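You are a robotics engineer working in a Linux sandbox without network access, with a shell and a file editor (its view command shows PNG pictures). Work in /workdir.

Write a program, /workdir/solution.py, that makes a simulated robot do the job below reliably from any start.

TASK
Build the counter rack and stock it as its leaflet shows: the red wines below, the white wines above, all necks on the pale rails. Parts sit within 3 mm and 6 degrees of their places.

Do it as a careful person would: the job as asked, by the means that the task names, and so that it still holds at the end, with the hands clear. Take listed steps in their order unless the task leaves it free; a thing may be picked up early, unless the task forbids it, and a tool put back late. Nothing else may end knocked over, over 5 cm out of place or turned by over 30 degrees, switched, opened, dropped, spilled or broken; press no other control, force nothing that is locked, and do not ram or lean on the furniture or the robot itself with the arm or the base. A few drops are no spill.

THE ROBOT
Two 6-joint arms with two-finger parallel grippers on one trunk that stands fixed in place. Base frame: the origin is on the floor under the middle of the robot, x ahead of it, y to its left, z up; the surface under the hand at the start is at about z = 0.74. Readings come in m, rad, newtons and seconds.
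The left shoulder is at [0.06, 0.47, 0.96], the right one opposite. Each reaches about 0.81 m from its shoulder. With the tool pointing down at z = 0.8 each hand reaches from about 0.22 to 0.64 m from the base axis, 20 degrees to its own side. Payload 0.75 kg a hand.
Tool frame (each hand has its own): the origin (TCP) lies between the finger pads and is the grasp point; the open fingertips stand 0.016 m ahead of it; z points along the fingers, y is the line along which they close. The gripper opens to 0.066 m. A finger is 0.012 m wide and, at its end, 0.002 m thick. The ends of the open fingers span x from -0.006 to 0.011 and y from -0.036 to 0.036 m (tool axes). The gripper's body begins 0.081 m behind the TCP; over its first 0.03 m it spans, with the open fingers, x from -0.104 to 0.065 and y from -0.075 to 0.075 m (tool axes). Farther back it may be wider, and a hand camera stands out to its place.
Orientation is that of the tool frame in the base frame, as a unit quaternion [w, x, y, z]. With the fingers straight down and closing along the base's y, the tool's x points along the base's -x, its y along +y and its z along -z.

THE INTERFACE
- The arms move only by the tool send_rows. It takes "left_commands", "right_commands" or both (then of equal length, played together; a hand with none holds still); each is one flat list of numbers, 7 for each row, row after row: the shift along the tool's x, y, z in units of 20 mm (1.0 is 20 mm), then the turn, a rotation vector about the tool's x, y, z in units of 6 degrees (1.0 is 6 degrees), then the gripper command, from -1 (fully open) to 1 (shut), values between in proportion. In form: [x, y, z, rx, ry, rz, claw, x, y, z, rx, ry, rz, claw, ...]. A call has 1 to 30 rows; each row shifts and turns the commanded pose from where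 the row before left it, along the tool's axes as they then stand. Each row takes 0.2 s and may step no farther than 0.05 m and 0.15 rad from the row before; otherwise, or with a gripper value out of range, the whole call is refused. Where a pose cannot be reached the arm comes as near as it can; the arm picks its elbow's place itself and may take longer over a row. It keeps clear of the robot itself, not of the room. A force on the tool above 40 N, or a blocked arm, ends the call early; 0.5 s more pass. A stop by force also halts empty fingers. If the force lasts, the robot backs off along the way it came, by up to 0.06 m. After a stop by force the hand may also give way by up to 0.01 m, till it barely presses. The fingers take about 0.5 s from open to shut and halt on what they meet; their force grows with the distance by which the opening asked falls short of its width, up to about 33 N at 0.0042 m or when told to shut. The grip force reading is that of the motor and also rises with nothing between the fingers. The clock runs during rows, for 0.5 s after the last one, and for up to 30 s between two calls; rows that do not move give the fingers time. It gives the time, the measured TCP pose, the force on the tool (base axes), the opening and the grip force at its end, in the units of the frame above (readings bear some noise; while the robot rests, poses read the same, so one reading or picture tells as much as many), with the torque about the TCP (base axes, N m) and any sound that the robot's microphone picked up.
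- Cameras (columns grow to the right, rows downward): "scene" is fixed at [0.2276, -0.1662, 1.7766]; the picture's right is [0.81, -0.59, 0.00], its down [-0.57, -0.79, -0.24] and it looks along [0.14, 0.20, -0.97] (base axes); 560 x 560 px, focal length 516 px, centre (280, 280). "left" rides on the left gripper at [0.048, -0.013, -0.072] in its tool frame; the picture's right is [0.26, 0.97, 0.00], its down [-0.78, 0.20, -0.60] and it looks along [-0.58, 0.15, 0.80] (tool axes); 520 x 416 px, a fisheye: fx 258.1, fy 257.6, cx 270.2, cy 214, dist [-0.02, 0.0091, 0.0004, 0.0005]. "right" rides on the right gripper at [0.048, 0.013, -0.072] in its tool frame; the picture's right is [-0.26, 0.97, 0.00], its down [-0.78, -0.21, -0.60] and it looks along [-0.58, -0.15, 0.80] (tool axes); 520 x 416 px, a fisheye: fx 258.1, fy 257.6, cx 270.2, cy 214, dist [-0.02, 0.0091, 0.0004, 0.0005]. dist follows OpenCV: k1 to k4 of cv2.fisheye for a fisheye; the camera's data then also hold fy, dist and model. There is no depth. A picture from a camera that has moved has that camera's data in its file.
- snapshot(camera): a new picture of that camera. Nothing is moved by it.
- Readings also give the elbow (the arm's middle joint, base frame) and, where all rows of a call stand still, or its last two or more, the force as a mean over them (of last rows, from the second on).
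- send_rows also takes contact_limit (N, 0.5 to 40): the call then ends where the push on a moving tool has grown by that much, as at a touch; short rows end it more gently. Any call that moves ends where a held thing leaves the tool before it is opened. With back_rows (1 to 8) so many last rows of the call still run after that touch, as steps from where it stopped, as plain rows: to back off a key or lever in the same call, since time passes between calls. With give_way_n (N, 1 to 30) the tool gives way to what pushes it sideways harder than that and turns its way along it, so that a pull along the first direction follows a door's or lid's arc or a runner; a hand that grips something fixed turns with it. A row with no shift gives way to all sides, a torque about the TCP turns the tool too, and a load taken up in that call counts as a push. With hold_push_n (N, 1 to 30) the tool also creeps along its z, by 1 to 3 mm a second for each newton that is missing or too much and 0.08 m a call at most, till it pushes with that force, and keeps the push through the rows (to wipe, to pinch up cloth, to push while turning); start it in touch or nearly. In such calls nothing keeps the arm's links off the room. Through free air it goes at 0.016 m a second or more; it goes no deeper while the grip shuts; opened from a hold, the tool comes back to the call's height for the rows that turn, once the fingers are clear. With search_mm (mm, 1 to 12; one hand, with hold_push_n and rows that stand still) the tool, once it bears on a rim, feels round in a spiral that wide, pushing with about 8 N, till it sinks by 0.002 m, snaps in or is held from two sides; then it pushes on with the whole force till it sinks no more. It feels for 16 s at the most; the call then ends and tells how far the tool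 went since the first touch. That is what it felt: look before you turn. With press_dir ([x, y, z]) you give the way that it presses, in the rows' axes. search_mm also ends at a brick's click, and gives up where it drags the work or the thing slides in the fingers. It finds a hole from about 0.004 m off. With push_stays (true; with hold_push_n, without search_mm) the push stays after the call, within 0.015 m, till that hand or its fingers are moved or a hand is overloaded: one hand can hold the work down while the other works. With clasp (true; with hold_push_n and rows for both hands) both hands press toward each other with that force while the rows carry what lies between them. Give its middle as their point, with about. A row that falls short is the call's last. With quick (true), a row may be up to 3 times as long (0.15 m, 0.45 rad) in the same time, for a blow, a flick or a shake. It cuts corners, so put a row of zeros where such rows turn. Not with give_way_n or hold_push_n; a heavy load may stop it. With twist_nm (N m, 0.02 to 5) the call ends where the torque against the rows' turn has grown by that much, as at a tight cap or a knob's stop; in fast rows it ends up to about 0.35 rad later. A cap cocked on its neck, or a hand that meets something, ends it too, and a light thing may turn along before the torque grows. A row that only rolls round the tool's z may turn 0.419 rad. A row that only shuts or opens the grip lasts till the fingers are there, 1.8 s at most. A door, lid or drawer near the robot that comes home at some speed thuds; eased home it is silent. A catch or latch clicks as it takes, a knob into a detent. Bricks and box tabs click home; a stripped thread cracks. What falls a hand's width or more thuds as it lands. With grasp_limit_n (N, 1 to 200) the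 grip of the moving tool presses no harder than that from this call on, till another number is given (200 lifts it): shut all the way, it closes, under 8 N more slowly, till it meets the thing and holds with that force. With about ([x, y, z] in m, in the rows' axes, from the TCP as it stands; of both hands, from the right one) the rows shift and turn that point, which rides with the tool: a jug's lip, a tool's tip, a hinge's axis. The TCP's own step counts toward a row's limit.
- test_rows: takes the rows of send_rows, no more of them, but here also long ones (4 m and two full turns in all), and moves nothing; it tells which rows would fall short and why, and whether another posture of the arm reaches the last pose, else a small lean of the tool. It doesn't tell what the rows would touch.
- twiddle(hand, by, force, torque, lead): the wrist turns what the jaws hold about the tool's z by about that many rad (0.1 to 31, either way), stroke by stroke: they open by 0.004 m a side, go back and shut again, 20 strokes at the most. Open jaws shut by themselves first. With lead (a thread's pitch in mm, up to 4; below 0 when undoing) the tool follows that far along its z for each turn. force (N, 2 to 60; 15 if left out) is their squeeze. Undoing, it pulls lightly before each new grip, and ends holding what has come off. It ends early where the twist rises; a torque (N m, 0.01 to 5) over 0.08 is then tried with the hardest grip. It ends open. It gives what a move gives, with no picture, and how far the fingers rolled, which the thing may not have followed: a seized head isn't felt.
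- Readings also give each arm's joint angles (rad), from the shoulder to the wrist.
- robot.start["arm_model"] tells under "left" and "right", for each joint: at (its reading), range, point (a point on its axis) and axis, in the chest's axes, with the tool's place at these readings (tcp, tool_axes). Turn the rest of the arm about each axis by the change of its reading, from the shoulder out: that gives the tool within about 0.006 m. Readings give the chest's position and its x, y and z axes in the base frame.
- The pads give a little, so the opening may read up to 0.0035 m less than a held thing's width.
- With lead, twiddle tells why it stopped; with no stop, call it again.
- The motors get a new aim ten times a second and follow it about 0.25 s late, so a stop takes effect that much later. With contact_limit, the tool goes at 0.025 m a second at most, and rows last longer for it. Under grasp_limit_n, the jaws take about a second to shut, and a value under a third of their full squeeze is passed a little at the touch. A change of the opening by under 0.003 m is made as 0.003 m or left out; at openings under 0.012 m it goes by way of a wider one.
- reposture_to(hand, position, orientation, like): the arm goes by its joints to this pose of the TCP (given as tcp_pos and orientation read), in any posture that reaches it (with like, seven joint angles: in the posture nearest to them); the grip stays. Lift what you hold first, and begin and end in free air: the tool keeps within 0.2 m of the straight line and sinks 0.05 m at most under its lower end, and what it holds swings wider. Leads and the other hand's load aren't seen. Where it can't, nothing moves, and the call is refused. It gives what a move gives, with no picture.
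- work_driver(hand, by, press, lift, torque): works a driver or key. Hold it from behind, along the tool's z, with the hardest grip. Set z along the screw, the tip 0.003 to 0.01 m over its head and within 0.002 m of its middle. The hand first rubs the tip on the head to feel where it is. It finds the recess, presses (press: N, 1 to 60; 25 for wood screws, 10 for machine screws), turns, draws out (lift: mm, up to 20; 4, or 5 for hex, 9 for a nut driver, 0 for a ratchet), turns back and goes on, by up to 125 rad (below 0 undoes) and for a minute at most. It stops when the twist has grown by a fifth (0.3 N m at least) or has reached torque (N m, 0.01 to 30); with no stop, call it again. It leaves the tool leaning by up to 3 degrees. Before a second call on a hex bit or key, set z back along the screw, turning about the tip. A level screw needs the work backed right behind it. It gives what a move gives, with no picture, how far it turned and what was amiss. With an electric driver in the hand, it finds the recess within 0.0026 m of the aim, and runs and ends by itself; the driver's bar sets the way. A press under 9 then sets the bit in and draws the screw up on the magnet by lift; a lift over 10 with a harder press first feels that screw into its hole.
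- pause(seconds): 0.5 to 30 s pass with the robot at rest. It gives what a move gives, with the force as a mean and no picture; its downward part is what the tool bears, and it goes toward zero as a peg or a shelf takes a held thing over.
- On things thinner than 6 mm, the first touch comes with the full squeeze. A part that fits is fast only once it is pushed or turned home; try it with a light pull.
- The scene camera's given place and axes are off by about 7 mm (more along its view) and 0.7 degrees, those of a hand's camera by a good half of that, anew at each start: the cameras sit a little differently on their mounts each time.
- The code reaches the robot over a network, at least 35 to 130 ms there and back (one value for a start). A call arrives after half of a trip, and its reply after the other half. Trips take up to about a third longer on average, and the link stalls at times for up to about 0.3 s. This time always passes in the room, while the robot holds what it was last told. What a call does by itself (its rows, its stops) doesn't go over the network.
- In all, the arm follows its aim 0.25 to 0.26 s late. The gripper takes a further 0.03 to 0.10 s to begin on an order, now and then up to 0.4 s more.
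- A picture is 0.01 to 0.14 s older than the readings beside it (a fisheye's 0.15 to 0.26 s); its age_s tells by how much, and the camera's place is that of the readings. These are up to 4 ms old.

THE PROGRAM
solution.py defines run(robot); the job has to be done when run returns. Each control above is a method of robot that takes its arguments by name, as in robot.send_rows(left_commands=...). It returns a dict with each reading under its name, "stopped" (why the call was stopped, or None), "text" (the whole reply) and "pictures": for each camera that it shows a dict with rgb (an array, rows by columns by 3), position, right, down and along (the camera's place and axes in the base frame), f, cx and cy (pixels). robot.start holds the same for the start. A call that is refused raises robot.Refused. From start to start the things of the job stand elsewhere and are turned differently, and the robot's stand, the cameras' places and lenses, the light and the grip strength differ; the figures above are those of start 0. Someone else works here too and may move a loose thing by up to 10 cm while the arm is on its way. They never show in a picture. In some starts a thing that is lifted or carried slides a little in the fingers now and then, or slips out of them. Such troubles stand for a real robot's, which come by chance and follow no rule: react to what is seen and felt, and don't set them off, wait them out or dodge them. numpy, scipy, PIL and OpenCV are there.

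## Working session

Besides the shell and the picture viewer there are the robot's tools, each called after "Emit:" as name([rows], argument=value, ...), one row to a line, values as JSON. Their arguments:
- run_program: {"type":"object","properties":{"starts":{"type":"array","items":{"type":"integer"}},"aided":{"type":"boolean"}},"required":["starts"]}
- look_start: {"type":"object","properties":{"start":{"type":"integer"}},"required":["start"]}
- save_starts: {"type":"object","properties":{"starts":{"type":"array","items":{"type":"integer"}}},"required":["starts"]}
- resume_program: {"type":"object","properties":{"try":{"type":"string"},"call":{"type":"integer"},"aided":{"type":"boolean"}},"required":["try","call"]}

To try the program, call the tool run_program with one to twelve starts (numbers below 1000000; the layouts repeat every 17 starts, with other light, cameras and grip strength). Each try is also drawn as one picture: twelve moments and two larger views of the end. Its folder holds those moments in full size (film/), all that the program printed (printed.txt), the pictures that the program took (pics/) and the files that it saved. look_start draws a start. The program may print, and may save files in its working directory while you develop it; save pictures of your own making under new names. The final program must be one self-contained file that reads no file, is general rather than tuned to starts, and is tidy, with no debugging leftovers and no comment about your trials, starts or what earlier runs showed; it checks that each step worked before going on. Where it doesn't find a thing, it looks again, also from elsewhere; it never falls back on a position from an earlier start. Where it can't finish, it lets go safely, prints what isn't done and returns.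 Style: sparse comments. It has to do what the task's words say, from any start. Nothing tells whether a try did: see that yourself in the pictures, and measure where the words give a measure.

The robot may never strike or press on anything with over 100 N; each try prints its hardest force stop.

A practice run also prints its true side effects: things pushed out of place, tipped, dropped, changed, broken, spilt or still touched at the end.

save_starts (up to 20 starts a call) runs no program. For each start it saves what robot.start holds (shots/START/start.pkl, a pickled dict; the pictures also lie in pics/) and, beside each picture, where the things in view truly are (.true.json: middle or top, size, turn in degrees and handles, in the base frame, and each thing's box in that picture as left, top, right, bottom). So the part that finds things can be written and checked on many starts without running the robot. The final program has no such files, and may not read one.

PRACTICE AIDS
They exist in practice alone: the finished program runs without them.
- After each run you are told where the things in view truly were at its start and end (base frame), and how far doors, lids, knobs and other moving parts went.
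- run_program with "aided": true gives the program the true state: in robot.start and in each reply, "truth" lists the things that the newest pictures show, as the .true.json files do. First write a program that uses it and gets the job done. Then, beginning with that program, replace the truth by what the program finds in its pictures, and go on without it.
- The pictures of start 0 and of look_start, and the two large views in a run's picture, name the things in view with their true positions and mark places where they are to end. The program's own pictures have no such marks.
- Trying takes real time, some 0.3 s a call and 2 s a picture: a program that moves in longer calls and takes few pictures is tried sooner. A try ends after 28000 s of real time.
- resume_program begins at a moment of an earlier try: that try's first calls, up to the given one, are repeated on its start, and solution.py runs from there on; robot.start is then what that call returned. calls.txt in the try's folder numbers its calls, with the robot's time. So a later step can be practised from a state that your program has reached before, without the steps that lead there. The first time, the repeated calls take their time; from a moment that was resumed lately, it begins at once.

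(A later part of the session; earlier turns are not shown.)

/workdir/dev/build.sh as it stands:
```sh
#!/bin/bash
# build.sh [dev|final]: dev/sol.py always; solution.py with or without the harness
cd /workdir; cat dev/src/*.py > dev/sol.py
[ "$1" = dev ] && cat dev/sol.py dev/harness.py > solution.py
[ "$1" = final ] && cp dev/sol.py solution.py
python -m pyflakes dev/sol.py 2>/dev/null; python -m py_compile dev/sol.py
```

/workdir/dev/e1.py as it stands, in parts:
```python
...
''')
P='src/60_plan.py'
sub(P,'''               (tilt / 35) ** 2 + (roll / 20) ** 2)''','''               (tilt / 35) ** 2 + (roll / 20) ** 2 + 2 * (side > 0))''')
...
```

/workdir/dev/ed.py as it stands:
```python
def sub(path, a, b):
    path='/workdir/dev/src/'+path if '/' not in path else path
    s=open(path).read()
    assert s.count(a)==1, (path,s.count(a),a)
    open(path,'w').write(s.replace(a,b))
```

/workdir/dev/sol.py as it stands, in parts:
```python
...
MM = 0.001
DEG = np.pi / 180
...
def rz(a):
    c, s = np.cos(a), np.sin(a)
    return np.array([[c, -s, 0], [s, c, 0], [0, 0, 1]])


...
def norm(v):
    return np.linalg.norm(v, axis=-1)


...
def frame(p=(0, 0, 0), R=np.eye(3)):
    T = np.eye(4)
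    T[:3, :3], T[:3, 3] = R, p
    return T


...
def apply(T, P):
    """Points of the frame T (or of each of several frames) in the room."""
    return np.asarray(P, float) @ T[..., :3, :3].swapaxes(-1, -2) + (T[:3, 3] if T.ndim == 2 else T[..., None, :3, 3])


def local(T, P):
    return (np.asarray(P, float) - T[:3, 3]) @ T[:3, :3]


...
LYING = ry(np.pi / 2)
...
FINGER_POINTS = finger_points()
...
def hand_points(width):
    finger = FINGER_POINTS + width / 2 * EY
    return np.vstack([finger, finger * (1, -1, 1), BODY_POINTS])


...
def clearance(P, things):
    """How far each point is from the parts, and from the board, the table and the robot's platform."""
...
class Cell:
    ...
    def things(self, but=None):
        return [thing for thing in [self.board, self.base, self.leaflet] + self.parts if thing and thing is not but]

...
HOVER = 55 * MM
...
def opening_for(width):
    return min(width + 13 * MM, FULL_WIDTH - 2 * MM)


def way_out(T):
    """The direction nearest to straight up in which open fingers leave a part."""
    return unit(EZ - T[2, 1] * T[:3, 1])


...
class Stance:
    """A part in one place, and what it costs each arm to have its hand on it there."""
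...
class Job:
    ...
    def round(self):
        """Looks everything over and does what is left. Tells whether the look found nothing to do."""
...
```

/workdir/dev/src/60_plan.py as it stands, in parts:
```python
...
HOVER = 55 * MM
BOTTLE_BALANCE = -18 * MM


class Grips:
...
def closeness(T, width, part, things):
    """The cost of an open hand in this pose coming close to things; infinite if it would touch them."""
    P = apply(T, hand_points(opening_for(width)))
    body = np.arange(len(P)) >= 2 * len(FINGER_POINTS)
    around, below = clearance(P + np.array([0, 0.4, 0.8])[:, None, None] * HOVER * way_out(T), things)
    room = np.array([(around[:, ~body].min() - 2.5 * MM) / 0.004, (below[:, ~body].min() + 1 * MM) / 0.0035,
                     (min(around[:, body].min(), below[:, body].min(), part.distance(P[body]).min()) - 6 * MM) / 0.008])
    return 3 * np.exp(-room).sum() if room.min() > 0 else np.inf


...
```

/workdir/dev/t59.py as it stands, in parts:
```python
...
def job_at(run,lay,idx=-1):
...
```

```bash
cd /workdir/dev && cat src/70_job.py; cat t59.py
```

```text
# ---------------------------------------------------------------- setting down

# The points of a part that have to meet their marks.
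LEADS = {"post": [(0, 0, -PIN_END)]}
LEADS.update(dict.fromkeys(RAILS, [(0, y, -RAIL_HALF[2]) for y in (-HOLE_Y, HOLE_Y)]))
LEADS.update(dict.fromkeys(BOTTLES, [(0, 0, z) for z in (-RAIL_X, RAIL_X)]))
STEP = 4.5 * MM
CATCH = 1.7 * MM  # how far off a pin still finds its hole
RESTING = 0.7 * MM  # a part that is seen no higher than this rests
LOOSE = 2.2  # a pin seen farther off than so many tolerances lies against its hole's wall


class Descent:
    """Lowers the held part in short steps, with a look after each. Heights count from where it is to rest."""

    def __init__(self, cell, move, pinned):
        self.cell, self.arm, self.part = cell, move.arm, move.part
        self.pose = inv(cell.base.T) @ move.end
        self.leads = local(move.end, apply(move.stop, LEADS[self.part.kind]))
        self.mouth = PIN if pinned else 1 * MM
        self.tolerance = np.array((0.55, 0.55, 1.5) if pinned else (0.8, 1.0, 1.5)) * MM
        self.aside = np.zeros(3)
        self.pinch = None

    @property
    def end(self):
        return self.cell.base.T @ self.pose

    @property
    def off(self):
        return apply(self.part.T, self.leads) - apply(self.end, self.leads)

    @property
    def height(self):
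        return self.off[:, 2].max()

    @property
    def entered(self):
        return self.height < self.mouth - 3 * MM

    @property
    def miss(self):
        """The worst sideways error, in tolerances."""
        return norm(((self.off - self.aside) / self.tolerance)[:, :2]).max()

    @property
    def lean(self):
        """How far the pads hold a post beside its hole's axis."""
        return (apply(self.arm.T, self.pinch) - self.end[:3, 3] - self.aside) * (1, 1, 0)

    @property
    def askew(self):
        """In tolerances. A post that is let go askew springs out of its hole."""
        turn = off_place(self.part, self.end)[1]
        if self.part.kind != "post":
            return turn / (1.8 * DEG)
        return max(norm(self.lean) / (1.1 * MM), turn / (1.2 * DEG) * (self.miss < LOOSE))

    def tool(self, height):
        return shifted(self.end, height * EZ + self.aside) @ inv(self.arm.hold)

    def look(self, slide, swivel):
        self.cell.look(self.arm, self.part, spread((slide, 0.2, slide), (0.4, swivel, 0.4), self.arm.T[:3, :3]))

    def step(self, height, push=0.0):
        arm, free = self.arm, height > self.mouth
        T, points = self.tool(height), list(apply(arm.hold, self.leads))
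        if self.part.kind == "post" and self.entered:
            points.append(self.pinch)
            if self.height < 2 * MM or self.miss > LOOSE:
                # With its lower end held fast, a post swivels between the pads: only their place counts.
                T, points = shifted(arm.T, (height - self.height) * EZ - self.lean), [self.pinch]
        arm.nudge(T, points, self.tolerance, free=free, push=push)
        self.look(0.45, 0.8 if free or self.part.kind in BOTTLES else 2)

    def line_up(self, rounds):
        """Comes down to just above the mouth. Only a steady way down is exact, so each new try begins higher up."""
        for attempt in range(rounds):
            self.arm.glide(self.tool(self.mouth + 3.3 * STEP), step=4 * MM)
            self.look(0.9, 1.5)
            for _ in range(5):
                if self.height > self.mouth + 4.2 * MM:
                    self.step(max(self.height - STEP, self.mouth + 2.5 * MM))
            if self.miss < 2 + 0.4 * attempt:
                break
        self.pinch = apply(self.arm.hold, local(self.arm.hold, PAD) * EZ)

    def sink(self, give):
        """Goes on down till the part rests or lags by more than give, which keeps the push at a few newtons."""
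        aim = self.mouth + 1 * MM
        while aim > 0 and self.height > RESTING:
            aim = max(min(self.height - STEP, aim - 2.3 * MM), 0)
            self.step(aim, 0.4 * (aim == 0))
            if self.height - aim > give + 2.5 * MM * self.entered:
                return
        for push in (1.1, 1.8):
            before = self.height
            if before > RESTING:
                self.step(0, push)
            if self.height > before - 0.3 * MM:
                return

    def insert(self):
        """Brings pins and holes together; each miss tells where the hole is not."""
        rng = np.random.default_rng(0)
        holes = (rng.normal(0, 0.7, (1500, 1, 2)) + rng.normal(0, 0.35, (1500, len(self.leads), 2))) * MM
        odds, choices = np.ones(len(holes)), grid(*[np.arange(-5, 6) * 0.5 * MM] * 2, [0])

        def caught(at):
            return 0.02 + 0.9 / (1 + np.exp((norm(holes - at[..., :2]) - 0.9 * CATCH) / (0.35 * MM)))

        for attempt in range(9):
            self.line_up(3)
            lined = self.off
            self.sink(5.5 * MM if len(self.leads) == 1 else 3.6 * MM)
            if self.height < (1.3 + 0.25 * attempt) * MM and self.askew < 1 + 0.1 * attempt:
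                return
            tried = caught((lined + self.aside) / 2)
            odds *= np.where(self.off[:, 2] < self.mouth - 2 * MM, tried, 1 - tried).prod(1)
            self.aside = choices[(caught(choices[:, None, None]).prod(-1) @ odds).argmax()]
        raise Trouble("the %s part does not go in" % self.part.kind)

    def lay(self, exact):
        for attempt in range(4):
            self.line_up(1 + 2 * exact)
            self.sink(5 * MM)
            off = self.off.mean(0)
            if off[2] > (4.5 if exact else 7) * MM:
                raise Trouble("the %s part does not come to rest" % self.part.kind)
            if not exact or abs(off @ self.part.axis) < (1.2 + 0.2 * attempt) * MM:
                return


# ---------------------------------------------------------------- the job

EASY, HARD = 5, 14  # costs of a move
ROUNDS = 16
PATIENCE = 5  # times that the same trouble may come without progress


def off_place(part, T):
    """How far the part is from the pose, along the pose's axes, and the angle that matters for its kind."""
    turn = angle(part.axis, Thing(part.kind, T).axis)
    if part.kind not in BOTTLES:
        turn = min(turn, np.pi - turn)
    if part.kind in RAILS:
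        turn = max(turn, angle(part.T[:3, 2], T[:3, 2]) / 3)
    return local(T, part.p), turn


class Job:
    def __init__(self, robot):
        self.cell = Cell(robot)

    def ghosts(self, slots):
        return [Thing(slot.kind, self.cell.place(slot)) for slot in slots if not self.cell.occupant(slot)]

    def judge(self, part, along):
        """Notes the slot in which the part sits, as last seen. A bottle may lie off by so much along its axis."""
        part.seat = None
        for slot in SLOTS:
            if slot.kind == part.kind and not self.cell.occupant(slot):
                off, turn = off_place(part, self.cell.place(slot))
                if (norm(off[:2]) < 4 * MM and abs(off[2]) < (along if part.kind in BOTTLES else 4 * MM)
                        and turn < (5 if part.kind == "post" else 2.5) * DEG):
                    part.seat = slot
        self.cell.tidy(part)

    def take(self, move, giver=None):
        """Grips and lifts the part. Gives False, with the hand empty, if this grip has no room after all."""
        cell, arm, part = self.cell, move.arm, move.part

        def above(height):
            T = part.T @ move.approach
            return shifted(T, height * way_out(T))

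        def look(doubt):
            cell.look(arm, part, spread(doubt, 0.5 * doubt) if giver else rest_spread(part, cell.board, doubt))

        if not giver:
            cell.park(cell.other(arm))
        arm.opening = opening_for(move.width)
        cell.route(arm, above(HOVER))
        for doubt in (3.5, 1.5):
            look(doubt)
            if norm(twist(arm.T, above(HOVER)) * (1, 1, 0.3, 0.1, 0.1, 0.1)) < 3 * MM:
                break
            arm.glide(above(HOVER))
        cell.shunned.append(above(0))
        if closeness(above(1 * MM), move.width - 2 * MM, part, cell.things(part)) == np.inf:
            return False
        arm.glide(above(22 * MM))
        arm.settle(above(20 * MM), np.array([2, 2, 5]) * MM, 2)
        arm.glide(above(4 * MM))
        look(1.5)
        arm.settle(above(0), np.array([1.0, 1.0, 1.5]) * MM, 3)
        seen = inv(arm.T) @ part.T @ move.approach
        if seen[2, 3] > 3.5 * MM:
            arm.glide(above(HOVER))
            return False
        arm.grip(0)
        if not -6 * MM < arm.width - move.width < 9 * MM:
            raise Trouble("the fingers missed the %s part" % part.kind)
        arm.held, arm.grasp, part.seat = part, arm.width, None
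        slant = twist(move.grip, move.approach)[3:] @ EY * (part.kind in RAILS)
        d = twist(frame(PAD), seen @ frame(PAD)) * (1, 0, 1, 0, 1, 0)
        arm.hold = twisted(inv(move.grip), d, PAD) @ frame(R=ry(-slant / 2))
        if giver:
            self.let_go(giver)
            cell.park(giver)
        else:
            arm.glide(shifted(arm.T, 0.8 * HOVER * EZ), step=5 * MM)
        S = spread((1.2, 0.3, 1.2), (1, 2, 1), arm.T[:3, :3])
        S[3:] += np.outer((arm.T @ arm.hold)[:3, 1], np.r_[0, 0, 0, 0, 0, slant / 2])
        cell.look(arm, part, S)
        cell.shunned.pop()
        return True

    def let_go(self, arm):
        arm.held = None
        arm.grip(opening_for(arm.width + 2 * MM))
        arm.glide(shifted(arm.T, HOVER * way_out(arm.T)))

    def put(self, move, slot=None):
        """Sets the held part into the slot, or lays it down where the move ends."""
        cell, arm, part = self.cell, move.arm, move.part
        pinned = part.kind not in BOTTLES if slot else part.kind == "post" and abs(move.stop[2, 2]) > 0.9
        descent = Descent(cell, move, pinned)
        cell.shunned.append(descent.tool(0))
        cell.route(arm, descent.tool(descent.mouth + 32 * MM))
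        descent.look(1.2, 2)
        if pinned:
            descent.insert()
        else:
            descent.lay(bool(slot))
        cell.shunned.pop()
        part.T = descent.end if slot or pinned else frame(move.end[:3, 3], levelled(Thing(part.kind, move.end)))
        self.let_go(arm)
        cell.look(arm, part, spread(1.2, 1) if slot or pinned else rest_spread(part, cell.board, 4))
        if slot:
            self.judge(part, 3.5 * MM)

    def detour(self, part, slot, first):
        """The best first leg of a way to the slot, and the other hand's move if it has to take the part over.

        first gives the move that brings the part to a stop.
        """
        cell = self.cell
        fitting = slot or min((other for other in SLOTS if other.kind == part.kind), key=lambda other: norm(cell.place(other)[:3, 3] - part.p))
        goal = Stance(cell, part, cell.place(fitting), "seat")
        options = [(np.inf, None, None)]
        for T in free_places(cell, part, cell.things(part) + self.ghosts(SLOTS), False, 40):
            move = first(T, "lay")
            if move.cost < np.inf:
                onward = Move(cell.arms, Stance(cell, part, T, "take"), goal).cost
                options.append((move.cost + min(onward, 100), move, None))
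        if slot and part.kind in RAILS and min(option[0] for option in options) > 2 * HARD:
            for T in free_places(cell, part, cell.things(part), True, 150):
                move = first(T, "pass")
                if move.cost < np.inf:
                    things = cell.things(part) + [Thing("hand", T @ move.grip, Hand(move.width))]
                    onward = Move([cell.other(move.arm)], Stance(cell, part, T, "pass", things=things), goal)
                    options.append((move.cost + onward.cost, move, onward))
        return min(options, key=lambda option: option[0])

    def away(self, part, slot):
        source = Stance(self.cell, part, part.T, "take")
        return self.detour(part, slot, lambda T, purpose: Move(self.cell.arms, source, Stance(self.cell, part, T, purpose)))

    def deliver(self, arm, slot):
        """Brings the held part to the slot, or as far as it can get as it is held. With no slot, lays it down."""
        cell, part = self.cell, arm.held

        def first(T, purpose):
            return Move([arm], Stance(cell, part, T, purpose, Grips([(inv(arm.hold), arm.width, 0)])))

        if slot:
            move = first(cell.place(slot), "seat")
            if move.cost < np.inf:
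                return self.put(move, slot)
        _, move, onward = self.detour(part, slot, first)
        if not move:
            raise Trouble("no place to lay the %s part down" % part.kind)
        if not onward:
            return self.put(move)
        cell.route(arm, move.end @ move.grip)
        cell.look(arm, part, spread(1.2, 1.5))
        if not (self.take(onward, arm) or self.take(onward, arm)):
            raise Trouble("the %s hand can't take the %s part over" % (onward.arm.name, part.kind))
        self.deliver(onward.arm, slot)

    def choose(self, step):
        """The next part to take, by its move, and the slot it is meant for."""
        cell = self.cell
        loose = [part for part in cell.parts if not part.seat and any(slot.kind == part.kind for slot in step)]
        empty = [slot for slot in step if not cell.occupant(slot)]
        for part in cell.parts:
            if not part.seat and clearance(apply(part.T, part.shape.skin), self.ghosts(step))[0].min() < 15 * MM:
                if part in loose:
                    loose = [part]
                    break
                move = self.away(part, None)[1]
                if move:
                    return move, None
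        sources = {part: Stance(cell, part, part.T, "take") for part in loose}
        moves = {(part, slot): Move(cell.arms, sources[part], Stance(cell, part, cell.place(slot), "seat"))
                 for part in loose for slot in empty if part.kind == slot.kind}
        if not moves:
            raise Trouble("a %s part is not to be found" % empty[0].kind)
        pairings = [[pair for pair in zip(order, empty) if pair in moves]
                    for order in itertools.permutations(loose + [None] * (len(empty) - len(loose)))]
        pairs = min(pairings, key=lambda pairing: sum(min(moves[pair].cost, 99) - 1000 for pair in pairing))
        easy = [pair for pair in pairs if moves[pair].cost < EASY]
        part, slot = max(easy, key=lambda pair: moves[pair].cost) if easy else min(pairs, key=lambda pair: moves[pair].cost)
        options = [(moves[part, slot].cost, moves[part, slot])]
        for sitter in [] if easy else [other for other in cell.parts if other.seat in step and other.kind == part.kind]:
            shift = Move(cell.arms, Stance(cell, sitter, sitter.T, "take"), Stance(cell, sitter, cell.place(slot), "seat"))
            things = [thing for thing in cell.things(part) if thing is not sitter] + [Thing(part.kind, cell.place(slot))]
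            refill = Move(cell.arms, sources[part], Stance(cell, part, cell.place(sitter.seat), "seat", things=things))
            options.append((shift.cost + refill.cost + 2, shift))
        if min(cost for cost, _ in options) > HARD:
            cost, move, _ = self.away(part, slot)
            options.append((cost + 4, move))
        cost, move = min(options, key=lambda option: option[0])
        if cost < np.inf:
            return move, slot
        neighbours = {other: other.distance(part.spine(1)).min() for other in cell.parts if other is not part and not other.seat}
        for other in sorted(neighbours, key=neighbours.get):
            move = self.away(other, None)[1] if neighbours[other] < 60 * MM else None
            if move:
                return move, None
        raise Trouble("a %s part is out of reach" % part.kind)

    def open_step(self):
        """The first step with an empty slot, apart from those that rails or bottles already cover."""
        occupant = self.cell.occupant
        covered = max([k for k in (2, 3) if any(map(occupant, STEPS[k]))], default=0)
        return next((step for step in STEPS[covered:] if not all(map(occupant, step))), None)

    def free_hands(self):
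        """Lays down whatever is still held and lifts the open hands."""
        cell = self.cell
        for arm in cell.arms:
            for attempt in range(4):
                try:
                    if arm.held and not arm.emptied:
                        arm.grip(0)
                    if arm.emptied:
                        cell.parts.remove(arm.held)
                        arm.held = None
                    if arm.held and attempt < 2:
                        arm.glide(shifted(arm.T, 25 * MM * EZ))
                        self.deliver(arm, None)
                    if arm.held:
                        gap = np.minimum(*clearance(apply(arm.T @ arm.hold, arm.held.shape.skin), cell.things(arm.held))).min()
                        arm.glide(shifted(arm.T, -gap * EZ), free=False)
                    if arm.T[2, 3] < BOARD_Z + 0.2 or arm.held:
                        self.let_go(arm)
                    break
                except Trouble as trouble:
                    print(trouble)

    def round(self):
        """Looks everything over and does what is left. Tells whether the look found nothing to do."""
        self.cell.survey()
        for part in self.cell.parts:
            self.judge(part, (3.5 if part.seat else 1.5) * MM)
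        for count in range(2 * len(SLOTS)):
            step = self.open_step()
            if not step:
                return count == 0
            move, slot = self.choose(step)
            if self.take(move):
                self.deliver(move.arm, slot)
        return False

    def work(self):
        troubles = []
        for _ in range(ROUNDS):
            try:
                if self.round():
                    break
            except Trouble as trouble:
                print(trouble)
                self.free_hands()
                troubles.append((str(trouble), len(self.cell.rack())))
                if troubles.count(troubles[-1]) >= PATIENCE:
                    break
        left = [slot.kind for slot in SLOTS if not self.cell.occupant(slot)]
        print("not done, still to be set: " + ", ".join(left) if left else "the rack is built and stocked")


def run(robot):
    Job(robot).work()
from t20 import *
def job_at(run,lay,idx=-1):
    f=f'/tmp/state_{run}_{idx}.pkl'
    if not glob.glob(f): pickle.dump(load(run)[idx]['things'],open(f,'wb'))
    tt=[Thing(*r) for r in pickle.load(open(f,'rb'))]
    j=job_for(lay);c=j.cell
    M=frame(c.board.p)@inv(tt[0].T)
    for t in tt: t.T=M@t.T
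    c.board,c.base,c.leaflet=tt[:3];c.parts=tt[3:]
    for p in c.parts: j.judge(p,3.5*MM)
    return j
def tell(j):
    t=time.time()
    try:
        m,slot=j.choose(j.open_step())
        print(m.part.kind,m.part.p,'cost %.1f'%m.cost,m.arm.name,'width %.0f'%(m.width*1e3),'to',m.end[:3,3],'z',(m.part.T@m.approach)[:3,2].round(2),(m.end@m.grip)[:3,2].round(2),'%.0fs'%(time.time()-t))
    except Trouble as e: print(e,'%.0fs'%(time.time()-t))
if __name__=='__main__':
    tell(job_at('030_start58',7));tell(job_at('030_start67',16));tell(job_at('028_start62',11,103))
    for p,a in (((0,-103.4-9.3,9),0),((-75-9.3,0,9),90),((-75-9.3,-70,9),90),((75+9.3,-70,9),90),((75+9.3,0,9),90),((-50,-103.4-9.3,9),0),((-50,-160+12.8+9.3,9),0),((-10,-245+31.5,9),0)):
        j=job_at('028_start62',11,103);c=j.cell
        c.parts[-1].T=c.base.T@frame(np.array(p)*MM+(40*MM*EX if p[1]<-130 else 0),rz(a*DEG)@LYING)
        print(p,end=' ');tell(j)
```

```bash
cd /workdir/dev && nproc && free -g && cat t20.py && (time python t20.py $(seq 0 16)) 2>&1 | tail -40
```

```text
2
               total        used        free      shared  buff/cache   available
Mem:               3           0           2           0           0           3
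Swap:              0           0           0
from util import *
class Rb:
    def __init__(s,st): s.start=st
def job_for(s):
    st=pickle.load(open(f'/workdir/shots/{s}/start.pkl','rb'))
    j=Job(Rb(st));c=j.cell
    tt=[Thing(*r) for r in pickle.load(open(f'/workdir/dev/lay/layout{s}.pkl','rb'))]
    M=frame([t for t in true_things(truth(s)) if t.kind=='board'][0].p)@inv(tt[0].T)
    for t in tt: t.T=M@t.T
    c.board,c.base,c.leaflet=tt[:3];c.parts=tt[3:]
    for t in c.parts:
        if t.kind in BOTTLES: t.T=frame(t.p,rz(np.pi)@LYING)
        c.tidy(t)
    return j
if __name__=='__main__':
  for s in map(int,sys.argv[1:]):
    j=job_for(s);c=j.cell;t0=time.time();out=[]
    try:
      for _ in range(16):
        step=j.open_step()
        if not step: break
        m,slot=j.choose(step);part=m.part;part.seat=None;T0=part.T
        tag=''
        if slot and norm(m.end[:3,3]-c.place(slot)[:3,3])<1e-3: part.seat=slot;c.tidy(part);part.T=c.place(slot)
        elif m.end[2,3]<0.8: part.T=frame(m.end[:3,3],levelled(Thing(part.kind,m.end)));c.tidy(part);tag='LAY%s'%(part.p*1000).round()
        else: part.seat=slot;part.T=c.place(slot);tag='AIR'
        if part.kind in BOTTLES and abs(m.end[2,0]+1)>1e-3: tag+='ROLL%.0f'%np.degrees(np.arccos(-m.end[2,0]))
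        el=min(m.arm.rough_joints(T)[2] for T in (T0@m.approach,m.end@m.grip))
        out.append(f"{part.kind[:2]}:{m.cost:.1f}{m.arm.name[0]}{tag}"+(f"(e{el:.2f})" if el<(1.15 if part.kind in BOTTLES else .85) else ""))
    except Trouble as e: out.append(str(e))
    print(s,'%.1fs'%(time.time()-t0),' '.join(out),flush=True)
0 4.1s re:2.5l(e1.00) re:1.6l po:1.2r(e0.81) po:0.6l po:0.4l po:0.2r da:0.8l pa:0.6r wh:2.7r(e1.04) wh:1.6r
1 20.6s po:0.2rLAY[ 449. -260.  786.] re:6.9lROLL4(e0.91) re:0.6r re:8.1lROLL4(e0.92) po:0.7l po:0.3l po:0.3r po:0.2r da:3.4l(e0.75) pa:5.1rAIR(e0.73) wh:0.9r(e1.12) wh:1.4r
2 27.8s po:0.3rLAY[319.  10. 786.] re:6.2r(e0.97) re:7.4lROLL4(e0.92) po:1.0r(e0.78) po:0.4r po:0.2r po:0.2r da:2.8r pa:0.3r wh:0.4r wh:1.5r
3 2.8s re:8.6lROLL4(e0.94) re:1.1r re:8.7lROLL4(e0.94) po:1.1r(e0.81) po:0.3l po:0.2r po:0.2r pa:1.9r(e0.81) da:9.1l(e0.65) wh:1.6r(e1.05) wh:1.6r
4 3.9s re:3.3l(e1.00) re:1.2r(e1.09) re:3.3l(e1.00) po:0.4l po:0.3r po:0.1l po:0.1r da:2.4l(e0.81) pa:0.4r wh:2.0r(e1.11) wh:1.6r
5 3.9s re:4.0lROLL4(e1.00) re:0.4r re:3.7l(e1.03) po:4.4l po:0.8r po:0.3l po:0.3r da:2.2l(e0.84) pa:0.5r wh:0.7r wh:1.5r
6 3.4s re:3.7l(e1.03) re:2.0l po:0.8r po:0.4l po:0.2l po:0.2r pa:1.7r da:11.4l(e0.79) wh:3.7r(e1.07) wh:2.1r(e1.13)
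7 21.1s po:0.4rLAY[319.  10. 786.] re:5.6r(e0.98) re:7.3lROLL4(e0.93) po:0.7r po:0.5r po:0.2r po:0.2r pa:0.4r da:6.3l(e0.80) wh:0.4r wh:1.5r
8 2.4s re:2.6l(e1.00) re:1.6l po:0.5r po:0.3r po:0.2r po:12.8r da:0.9l pa:0.3r wh:2.8r(e1.02) wh:1.7r
9 23.5s po:0.2rLAY[ 399. -210.  786.] re:4.7l(e0.95) re:2.2l(e1.14) po:0.2l po:0.2r po:0.2l po:0.2r da:1.6l pa:0.7r wh:1.3r(e1.06) wh:1.5r
10 18.4s po:0.2rLAY[ 449. -210.  786.] re:2.9l(e1.01) re:1.2r(e1.09) re:3.3l(e1.00) po:1.4r po:0.3l po:0.2r po:0.1l da:2.8l(e0.84) pa:1.3r(e0.81) wh:2.0r(e1.11) wh:1.6r
11 3.4s re:2.6l(e1.00) re:1.6l po:4.7r po:1.3l po:0.3l po:0.2r da:0.8l pa:0.4r wh:2.8r(e1.02) wh:1.7r
12 23.6s po:0.3lLAY[399. 160. 786.] re:2.6l(e1.00) re:1.6l po:0.6l po:0.2l po:0.2l po:0.2r da:0.9l pa:0.9r wh:2.8r(e1.02) wh:1.7r
13 3.3s re:3.7l(e1.04) re:1.9l po:3.0r(e0.76) po:0.6l po:0.3r po:0.2r da:2.0l(e0.79) pa:1.8r wh:3.6r(e1.08) wh:2.0r(e1.13)
14 22.4s po:0.2rLAY[ 449. -210.  786.] re:2.9l(e1.01) re:1.3r(e1.08) re:3.2l(e1.01) po:0.8r po:0.4l po:0.2r po:0.2r da:2.6l(e0.83) pa:1.2r(e0.84) wh:2.1r(e1.09) wh:1.6r
15 5.8s re:2.9l(e1.01) re:1.2r(e1.09) re:3.3l(e1.00) po:0.3l po:0.3r po:0.3r po:0.2l da:3.6l(e0.82) pa:3.2r(e0.81) wh:2.0r(e1.11) wh:1.6r
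16 5.9s pa:3.2rLAY[ 577. -282.  764.](e0.69) re:2.9l(e1.00) re:1.2r(e1.09) re:3.4l(e1.00) po:4.4l po:0.3r po:0.2r po:0.1l da:3.4l pa:0.3r wh:2.0r(e1.10) wh:1.6r

real	3m17.091s
user	3m17.009s
sys	0m0.180s
```

```bash
cd /workdir/dev && cat harness.py && cat t56.py
```

```text
# ======== DEV HARNESS ========
import pickle as _pickle, time as _time, traceback as _tb
_LOG, _OUT = [], []
_state = {"truth": None, "t": 0.0}
def _say(*a):
    _OUT.append("%6.1f " % _state["t"] + " ".join(str(x) for x in a))
def _f(v, k=1000, n=1):
    return "[" + " ".join("%.*f" % (n, x * k) for x in np.ravel(v)) + "]"
class _Robot:
    def __init__(self, robot):
        self._r, self.start, self.Refused = robot, robot.start, robot.Refused
        self.calls = 0
    def __getattr__(self, name):
        f = getattr(self._r, name)
        def call(**kw):
            if _state["t"] > 3500: raise RuntimeError("too long")
            r = f(**kw); self.calls += 1
            _state["t"] = r.get("t", _state["t"]); _state["reply"] = r; _state["calls"] = self.calls
            if name == "snapshot":
                _state["truth"] = r.get("truth"); _state["pic"] = r["pictures"][kw["camera"]]
            if r.get("stopped"): _say("STOPPED", r["stopped"])
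            for line in str(r.get("text", "")).splitlines():
                if "sound" in line.lower() or "heard" in line.lower(): _say("TEXT", line)
            return r
        return call
def _wrap(cls, name, after=None, before=None):
    f = getattr(cls, name)
    def g(self, *a, **k):
        pre = before(self, *a, **k) if before else None
        r = f(self, *a, **k)
        if after: after(self, r, pre, *a, **k)
        return r
    setattr(cls, name, g)
def _snap_after(self, view, pre, camera):
    view.pic, view.truth, view.call = _state["pic"], _state["truth"], _state["calls"]
def _reg_before(self, arm, view, q, travel, *a, **k):
    return arm.calibration.predict(q, arm.load, travel)[0], {t: t.T for t in self.things(arm.held)}, arm.hold, _time.process_time()
def _reg_after(self, marks, pre, arm, view, q, travel, focus=None, doubt=None):
    tool = view.T @ inv(arm.mount)
    things = self.things(arm.held) + [arm.held] * bool(arm.held)
    _LOG.append(dict(pic=view.pic, T=view.T, truth=view.truth, things=[(t.kind, t.T) for t in things], tool=tool, width=arm.width, q=q, arm=arm.name, held=bool(arm.held), predicted=pre[0], before=[(t.kind, T) for t, T in pre[1].items()], hold0=pre[2], mount=arm.mount, marks=marks and [marks[t] for t in things], focus=things.index(focus) if focus in things else None))
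    if marks is None:
        return _say("look", len(_LOG) - 1, "FAILED")
    d = twist(pre[0], tool)
    s = "look %d c%d %s %.1fs d%s%s board %.2f base %.2f/%d" % (len(_LOG) - 1, view.call, arm.name[0], _time.process_time() - pre[3], _f(d[:3]), _f(d[3:], 1 / DEG), marks[self.board][0], *marks[self.base])
    if focus is not None and focus is not arm.held:
        s += " focus %.2f/%d moved%s" % (*marks[focus], _f(focus.p - pre[1][focus][:3, 3]))
    if arm.held:
        d = twist(pre[2], arm.hold)
        s += " held %.2f/%d slid%s%s" % (*marks[arm.held], _f(d[:3]), _f(d[3:], 1 / DEG))
    who = arm.held or focus
    tr = view.truth["things"] if isinstance(view.truth, dict) else view.truth
    if who is not None and tr:
        c = lambda t: np.array(t["centre"])
        b = [t for t in tr if "base" in t["name"]]
        if b: _state["off"] = c(b[0]) - 0.02 * EZ - self.base.p
        if "off" in _state:
            near = min(tr, key=lambda t: norm(c(t) - who.p - _state["off"]))
            s += " err%s tilt %s" % (_f(who.p + _state["off"] - c(near)), near["tilt"])
    _say(s)
def _follow_after(self, r, pre, path, **k):
    reply = _state["reply"]
    _LOG2.append(dict(arm=self.name, aim=self.aim.copy(), q=self.q.copy(), goal=path[-1], before=pre[0], slack=pre[1], load=self.load, held=self.held and self.held.kind, force=reply[self.name + "_force"], free=k.get("free", True), n=len(path)))
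    d = twist(self.chain.pose(path[-1]), self.chain.pose(self.q))
    _say("   follow", len(path), "miss", _f(d[:3]), _f(self.q - path[-1], n=0), "F", _f(reply[self.name + "_force"], 1, 0), "w %.1f" % (self.width * 1000))
_LOG2 = []
_wrap(Cell, "snapshot", _snap_after)
_wrap(Cell, "register", _reg_after, _reg_before)
_wrap(Arm, "follow", _follow_after, lambda self, *a, **k: (self.q.copy(), None))
_wrap(Arm, "grip", lambda self, r, pre, o, **k: _say("grip %.1f -> %.1f" % (o * 1000, self.width * 1000)))
_wrap(Arm, "settle", lambda self, r, pre, T, *a, **k: _say("  settled", _f(apply(self.T, PAD) - apply(T, PAD))))
_wrap(Descent, "look", lambda self, r, pre, *a: _say("  OFF", _f(self.off), "miss %.1f" % self.miss, "turn %.1f" % (off_place(self.part, self.end)[1] / DEG), "aside", _f(self.aside[:2])))
_wrap(Descent, "step", None, lambda self, h, p=0: _say("  STEP %.1f push %.1f" % (h * 1000, p)))
_wrap(Descent, "line_up", None, lambda self, h: _say("  LINE UP"))
_wrap(Descent, "sink", lambda self, r, pre, g: _say("  RESTED lean", _f(self.lean[:2])) or _say("  SUNK %.1f" % (self.height * 1000)), lambda self, h: _say("  SINK"))
_wrap(Search, "relocate", lambda self, r, pre, t: _say("RELOCATED", _f(t.p - pre)), lambda self, t: t.p.copy())
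_wrap(Search, "in_rack", lambda self, r, pre, t: r > 0.25 and _say("in rack", t.kind, "%.2f" % r))
_wrap(Cell, "survey", lambda self, r, pre: _say("SURVEY", len(self.parts), " ".join(t.kind[:2] + _f(t.p, n=0) for t in self.parts)))
_wrap(Job, "take", None, lambda self, m, giver=None: _say("TAKE", m.part.kind, m.arm.name, "cost %.1f" % m.cost, _f(m.part.p, 1, 3), "->", _f(m.end[:3, 3], 1, 3), "grip", _f(m.grip[:3, 3], n=0), "tool z", _f((m.part.T @ m.approach)[:3, 2], 1, 2), "x", _f((m.part.T @ m.approach)[:3, 0], 1, 2), "giver" * bool(giver)))
_wrap(Job, "put", None, lambda self, m, slot=None: _say("PUT", "slot" if slot else "aside", "cost %.1f" % m.cost, _f(m.end[:3, 3], 1, 3), "tool z", _f((m.end @ m.grip)[:3, 2], 1, 2)))
def _judge_before(self, part, *a):
    near = min([s for s in SLOTS if s.kind == part.kind], key=lambda s: norm(self.cell.place(s)[:3, 3] - part.p))
    return off_place(part, self.cell.place(near))
_wrap(Job, "judge", lambda self, r, pre, part, *a: norm(pre[0]) < 0.03 and _say("JUDGE", part.kind, _f(pre[0]), "%.1f deg" % (pre[1] / DEG), "seated" if part.seat else "NOT SEATED"), _judge_before)
_wrap(Job, "free_hands", None, lambda self: _say("FREE HANDS"))
_init = Trouble.__init__
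def _trouble(self, *a):
    _say("TROUBLE", *a); _init(self, *a)
Trouble.__init__ = _trouble
_run = run
def run(robot):
    t0 = _time.time()
    try:
        _run(_Robot(robot))
    except Exception:
        _say(_tb.format_exc()); print(_tb.format_exc()[-300:])
    print("sim %.0f s, real %.0f s, looks %d, troubles %d" % (_state["t"], _time.time() - t0, len(_LOG), sum("TROUBLE" in l for l in _OUT)))
    open("trace.txt", "w").write("\n".join(_OUT) + "\n")
    [_pickle.dump(_LOG[i:i + 50], open("log%02d.pkl" % (i // 50), "wb")) for i in range(0, len(_LOG), 50)]; _pickle.dump(_LOG2, open("moves.pkl", "wb"))
from util import *
for s in map(int,sys.argv[1:]):
    views,fixed,tt=survey(s);t=time.time()
    f=Search(views,fixed[0],fixed[1:]).find([s.kind for s in SLOTS],[])
    out=[]
    for a in f:
        b=min([b for b in tt if b.kind==a.kind],key=lambda b:norm(a.p-b.p));e=norm(a.p-b.p)*1e3
        if e>2.5 or (a.kind=='post' and abs(a.axis[2])<0.7): out.append('%s %.1f %s'%(a.kind,e,((a.p-b.p)*1e3).round(1)))
    print(s,len(f),'%.0fs'%(time.time()-t),out,flush=True)
```

```bash
cd /workdir/dev && cat > t60.py <<'E'
from t59 import *
for p,a in (((0,-103.4-9.3,9),0),((-75-9.3,0,9),90),((-50,-103.4-9.3,9),0)):
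    j=job_at('028_start62',11,103);c=j.cell
    part=c.parts[-1]
    part.T=c.base.T@frame(np.array(p)*MM,rz(a*DEG)@LYING)
    print(p,part.kind,[(t.kind,(local(c.base.T,t.p)*1e3).round()) for t in c.parts if norm(t.p-part.p)<0.12])
    s=Stance(c,part,part.T,'take')
    rows=[]
    for k in range(s.tools.shape[0]):
        for n in range(s.tools.shape[1]):
            if min(s.costs[a][k,n] for a in c.arms)<np.inf:
                T=s.tools[k,n];w=s.grips.widths[n]
                P = apply(T, hand_points(opening_for(w)))
                body = np.arange(len(P)) >= 2 * len(FINGER_POINTS)
                around, below = clearance(P + np.array([0, 0.4, 0.8])[:, None, None] * HOVER * way_out(T), s.things)
                rows.append((min(around[:,~body].min()-2.5e-3,below[:,~body].min()+1e-3,min(around[:,body].min(),below[:,body].min())-6e-3),around[:,~body].min(),below[:,~body].min(),around[:,body].min(),below[:,body].min(),w,k,n,T[:3,2].round(2)))
    rows.sort(key=lambda r:-r[0])
    print(len(rows))
    for r in rows[:6]: print((np.array(r[:6])*1e3).round(1),r[6:])
E
python t60.py
```

```text
(0, -112.7, 9) post [('red', array([ -2., -36.,  46.])), ('post', array([ 58., -89.,  62.])), ('post', array([   0., -113.,    9.]))]
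1222
[-0.   2.5  1.2  9.  63.7 13. ] (53, 74, array([-0.  ,  0.47, -0.88]))
[-0.   2.5  1.2  8.9 63.7 13. ] (53, 75, array([-0.  ,  0.47, -0.88]))
[-0.8  1.7  0.4  7.4 42.4 13. ] (53, 77, array([-0.21,  0.46, -0.86]))
[-0.8  1.7  0.4  7.2 42.4 13. ] (53, 78, array([-0.21,  0.46, -0.86]))
[-0.9  1.6  2.1 17.1 71.2 13. ] (6, 65, array([-0.  ,  0.41, -0.91]))
[-0.9  1.6  2.1 17.1 71.2 13. ] (6, 66, array([-0.  ,  0.41, -0.91]))
(-84.3, 0, 9) post [('red', array([-1., 36., 46.])), ('red', array([ -2., -36.,  46.])), ('post', array([-58.,  89.,  62.])), ('post', array([-84.,   0.,   9.]))]
1338
[-8.5 -6.   6.1 21.3  3.5 13. ] (89, 65, array([ 0.14,  0.  , -0.99]))
[-8.5 -6.   6.1 23.6  3.5 13. ] (88, 65, array([ 0.14,  0.  , -0.99]))
[-8.8 -4.2  5.1 28.3 -2.8 13. ] (43, 75, array([ 0.21,  0.  , -0.98]))
[-8.8 -4.2  5.1 24.4 -2.8 13. ] (42, 74, array([ 0.21,  0.  , -0.98]))
[-8.8 -4.2  5.1 28.4 -2.8 13. ] (43, 74, array([ 0.21,  0.  , -0.98]))
[-8.8 -4.2  5.1 15.5 -2.8 13. ] (42, 75, array([ 0.21,  0.  , -0.98]))
(-50, -112.7, 9) post [('red', array([ -2., -36.,  46.])), ('post', array([ -50., -113.,    9.]))]
1250
[-0.9  1.6  2.1 17.1 70.9 13. ] (6, 66, array([-0.  ,  0.41, -0.91]))
[-1.6  0.9  1.3 14.  64.6 13. ] (6, 69, array([-0.21,  0.4 , -0.89]))
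[-1.7  0.8 -0.7  5.7 26.9  8. ] (55, 76, array([-0.  ,  0.59, -0.81]))
[-2.6 -0.1 -1.7 15.6 68.5 18. ] (6, 1, array([-0.  ,  0.41, -0.91]))
[-2.6 -0.1  4.1 32.  70.9 13. ] (4, 66, array([-0.  ,  0.28, -0.96]))
[-2.7 -0.2  2.  16.9 43.7 13. ] (50, 72, array([-0.21,  0.33, -0.92]))
```

```bash
cd /workdir/dev && time python t56.py $(seq 17 33)
```

```text
17 10 9s []
18 10 47s []
19 10 9s ['red 2.7 [2.4 0.2 1.2]', 'red 2.5 [2.3 0.  1. ]', 'post 2.5 [2.4 0.9 0.2]']
20 10 8s []
21 10 9s []
22 10 32s ['white 3.1 [2.5 1.8 0.4]', 'dark 2.5 [-1.1  2.2  0.5]', 'pale 3.3 [0.7 3.2 0.8]', 'post 3.8 [-1.   3.5  0.9]', 'post 4.1 [1.4 3.8 0.6]', 'post 4.7 [ 0.7  4.6 -0.3]', 'post 0.8 [ 0.6  0.  -0.6]']
23 10 9s []
24 10 9s []
25 10 29s ['post 1.5 [ 0.   1.3 -0.9]']
26 10 16s []
27 10 9s []
28 10 13s ['post 5.0 [-3.7  2.8  1.9]']
29 10 9s []
30 10 10s []
31 10 9s ['red 3.5 [2.4 0.8 2.4]', 'red 2.9 [2.  0.1 2.1]', 'post 3.7 [2.2 2.8 1.2]']
32 10 9s []
33 10 12s ['post 3.6 [-3.6 -0.3  0.1]']
real	4m7.481s
user	5m47.729s
sys	0m1.483s
```

```bash
cd /workdir/dev && cp -r src src_ctx8 && cat > /tmp/e.py <<'E'
from ed import sub
sub('60_plan.py','''    return 3 * np.exp(-room).sum() if room.min() > 0 else np.inf
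''','''    return 3 * np.exp(-room).sum() + CRAMPED * (room[0] < 0) if (room > (-0.6, 0, 0)).all() else np.inf
''')
sub('60_plan.py','''BOTTLE_BALANCE = -18 * MM
''','''BOTTLE_BALANCE = -18 * MM
EASY, HARD, CRAMPED = 5, 14, 20  # costs of a move
''')
sub('70_job.py','''EASY, HARD = 5, 14  # costs of a move
''','')
sub('70_job.py','''part, cell.things(part)) == np.inf:''','''part, cell.things(part)) > move.cost + HARD:''')
E
cat ed.py; PYTHONPATH=. python /tmp/e.py && ./build.sh dev && time python t59.py
```

```text
def sub(path, a, b):
    path='/workdir/dev/src/'+path if '/' not in path else path
    s=open(path).read()
    assert s.count(a)==1, (path,s.count(a),a)
    open(path,'w').write(s.replace(a,b))
red [0.3669 0.1826 0.7757] cost 38.7 left width 45 to [ 0.367  -0.1139  0.7956] z [-0.01 -0.59 -0.81] [ 0.   -0.59 -0.81] 3s
white [ 0.4193 -0.3835  0.7761] cost 13.8 right width 45 to [ 0.4181 -0.0151  0.8686] z [ 0.    0.59 -0.81] [-0.    0.59 -0.81] 1s
post [ 0.3337 -0.136   0.759 ] cost 8.3 right width 18 to [ 0.537  -0.3267  0.759 ] z [ 0.02 -0.12 -0.99] [-0.09  0.08 -0.99] 8s
(0, -112.7, 9) post [ 0.3694 -0.1124  0.759 ] cost 34.2 right width 13 to [ 0.537  -0.3267  0.759 ] z [-0.    0.41 -0.91] [-0. -0. -1.] 7s
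(-84.3, 0, 9) a post part is out of reach 3s
(-84.3, -70, 9) a post part is out of reach 3s
(84.3, -70, 9) post [ 0.4536 -0.0697  0.759 ] cost 37.0 right width 13 to [ 0.537  -0.3267  0.759 ] z [-0.4   0.21 -0.89] [-0.06  0.2  -0.98] 6s
(84.3, 0, 9) a post part is out of reach 3s
(-50, -112.7, 9) post [ 0.3194 -0.1125  0.759 ] cost 34.5 right width 13 to [ 0.537  -0.3267  0.759 ] z [-0.    0.41 -0.91] [-0. -0. -1.] 6s
(-50, -137.89999999999998, 9) post [ 0.3594 -0.1376  0.759 ] cost 4.7 right width 18 to [ 0.537  -0.3267  0.759 ] z [-0. -0. -1.] [ 0. -0. -1.] 9s
(-10, -213.5, 9) white [ 0.365  -0.2434  0.7761] cost 20.6 right width 51 to [ 0.5247 -0.0355  0.7761] z [-0.4   0.2  -0.89] [ 0.02  0.41 -0.91] 5s
real	0m54.333s
user	0m54.334s
sys	0m0.144s
```

```bash
cd /workdir/dev && (python t20.py $(seq 0 8) > /tmp/a.txt & python t20.py $(seq 9 16) > /tmp/b.txt; wait; cat /tmp/a.txt /tmp/b.txt | cut -c1-170)
```

```text
0 4.1s re:2.5l(e1.00) re:1.6l po:1.2r(e0.81) po:0.6l po:0.4l po:0.2r da:0.8l pa:0.6r wh:2.7r(e1.04) wh:1.6r
1 21.8s po:0.2rLAY[ 449. -260.  786.] re:8.1lROLL4(e0.92) re:0.6r re:5.2l(e0.94) po:0.7l po:0.3l po:0.3r po:0.2r da:3.4l(e0.75) pa:5.1rAIR(e0.73) wh:0.9r(e1.12) wh:1.4r
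2 30.0s po:0.3rLAY[319.  10. 786.] re:6.2r(e0.97) re:7.4lROLL4(e0.92) po:1.0r(e0.78) po:0.4r po:0.2r po:0.2r da:2.8r pa:0.3r wh:0.4r wh:1.5r
3 2.9s re:8.6lROLL4(e0.94) re:1.1r re:8.7lROLL4(e0.94) po:1.1r(e0.81) po:0.3l po:0.2r po:0.2r pa:1.9r(e0.81) da:9.1l(e0.65) wh:1.6r(e1.05) wh:1.6r
4 4.0s re:3.3l(e1.00) re:1.2r(e1.09) re:3.3l(e1.00) po:0.4l po:0.3r po:0.1l po:0.1r da:2.4l(e0.81) pa:0.4r wh:2.0r(e1.11) wh:1.6r
5 4.0s re:4.0lROLL4(e1.00) re:0.4r re:3.7l(e1.03) po:4.4l po:0.8r po:0.3l po:0.3r da:2.2l(e0.84) pa:0.5r wh:0.7r wh:1.5r
6 3.5s re:3.7l(e1.03) re:2.0l po:0.8r po:0.4l po:0.2l po:0.2r pa:1.7r da:11.4l(e0.79) wh:3.7r(e1.07) wh:2.1r(e1.13)
7 22.6s po:0.4rLAY[319.  10. 786.] re:5.6r(e0.98) re:7.3lROLL4(e0.93) po:0.7r po:0.5r po:0.2r po:0.2r pa:0.4r da:6.3l(e0.80) wh:0.4r wh:1.5r
8 2.5s re:2.6l(e1.00) re:1.6l po:0.5r po:0.3r po:0.2r po:12.8r da:0.9l pa:0.3r wh:2.8r(e1.02) wh:1.7r
9 25.5s po:0.2rLAY[ 399. -210.  786.] re:4.7l(e0.95) re:2.2l(e1.14) po:0.2l po:0.2r po:0.2l po:0.2r da:1.6l pa:0.7r wh:1.3r(e1.06) wh:1.5r
10 21.0s po:0.2rLAY[ 449. -210.  786.] re:2.9l(e1.01) re:1.2r(e1.09) re:3.3l(e1.00) po:1.4r po:0.3l po:0.2r po:0.1l da:2.8l(e0.84) pa:1.3r(e0.81) wh:2.0r(e1.11) wh:1.6r
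11 3.8s re:2.6l(e1.00) re:1.6l po:4.7r po:1.3l po:0.3l po:0.2r da:0.8l pa:0.4r wh:2.8r(e1.02) wh:1.7r
12 25.6s po:0.3lLAY[399. 160. 786.] re:2.6l(e1.00) re:1.6l po:0.6l po:0.2l po:0.2l po:0.2r da:0.9l pa:0.9r wh:2.8r(e1.02) wh:1.7r
13 3.5s re:3.7l(e1.04) re:1.9l po:3.0r(e0.76) po:0.6l po:0.3r po:0.2r da:2.0l(e0.79) pa:1.8r wh:3.6r(e1.08) wh:2.0r(e1.13)
14 23.0s po:0.2rLAY[ 449. -210.  786.] re:2.9l(e1.01) re:1.3r(e1.08) re:3.2l(e1.01) po:0.8r po:0.4l po:0.2r po:0.2r da:2.6l(e0.83) pa:1.2r(e0.84) wh:2.1r(e1.09) wh:1.6r
15 5.3s re:2.9l(e1.01) re:1.2r(e1.09) re:3.3l(e1.00) po:0.3l po:0.3r po:0.3r po:0.2l da:3.6l(e0.82) pa:3.2r(e0.81) wh:2.0r(e1.11) wh:1.6r
16 5.4s pa:3.2rLAY[ 577. -282.  764.](e0.69) re:2.9l(e1.00) re:1.2r(e1.09) re:3.4l(e1.00) po:4.4l po:0.3r po:0.2r po:0.1l da:3.4l pa:0.3r wh:2.0r(e1.10) wh:1.6r
```

```bash
cd /workdir/dev && cat > /tmp/e.py <<'E'
from ed import sub
sub('70_job.py','''min(moves[pair].cost, 99) - 1000''','''min(moves[pair].cost, CRAMPED) - 1000''')
E
PYTHONPATH=. python /tmp/e.py && ./build.sh dev && (python t20.py 1 3 6 8 13 > /tmp/a.txt & python t20.py 2 5 11 15 16 > /tmp/b.txt; wait; cat /tmp/a.txt /tmp/b.txt | cut -c1-170)
```

```text
1 22.6s po:0.2rLAY[ 449. -260.  786.] re:6.9lROLL4(e0.91) re:0.6r re:8.1lROLL4(e0.92) po:0.7l po:0.3l po:0.3r po:0.2r da:3.4l(e0.75) pa:5.1rAIR(e0.73) wh:0.9r(e1.12) wh:1
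3 3.1s re:8.6lROLL4(e0.94) re:1.1r re:8.7lROLL4(e0.94) po:1.1r(e0.81) po:0.3l po:0.2r po:0.2r pa:1.9r(e0.81) da:9.1l(e0.65) wh:1.6r(e1.05) wh:1.6r
6 3.7s re:3.7l(e1.03) re:2.0l po:0.8r po:0.4l po:0.2l po:0.2r pa:1.7r da:11.4l(e0.79) wh:3.7r(e1.07) wh:2.1r(e1.13)
8 2.6s re:2.6l(e1.00) re:1.6l po:0.5r po:0.3r po:0.2r po:12.8r da:0.9l pa:0.3r wh:2.8r(e1.02) wh:1.7r
13 3.5s re:3.7l(e1.04) re:1.9l po:3.0r(e0.76) po:0.6l po:0.3r po:0.2r da:2.0l(e0.79) pa:1.8r wh:3.6r(e1.08) wh:2.0r(e1.13)
2 30.0s po:0.3rLAY[319.  10. 786.] re:6.2r(e0.97) re:7.4lROLL4(e0.92) po:1.0r(e0.78) po:0.4r po:0.2r po:0.2r da:2.8r pa:0.3r wh:0.4r wh:1.5r
5 4.1s re:4.0lROLL4(e1.00) re:0.4r re:3.7l(e1.03) po:4.4l po:0.8r po:0.3l po:0.3r da:2.2l(e0.84) pa:0.5r wh:0.7r wh:1.5r
11 3.6s re:2.6l(e1.00) re:1.6l po:4.7r po:1.3l po:0.3l po:0.2r da:0.8l pa:0.4r wh:2.8r(e1.02) wh:1.7r
15 5.5s re:2.9l(e1.01) re:1.2r(e1.09) re:3.3l(e1.00) po:0.3l po:0.3r po:0.3r po:0.2l da:3.6l(e0.82) pa:3.2r(e0.81) wh:2.0r(e1.11) wh:1.6r
16 5.5s pa:3.2rLAY[ 577. -282.  764.](e0.69) re:2.9l(e1.00) re:1.2r(e1.09) re:3.4l(e1.00) po:4.4l po:0.3r po:0.2r po:0.1l da:3.4l pa:0.3r wh:2.0r(e1.10) wh:1.6r
```

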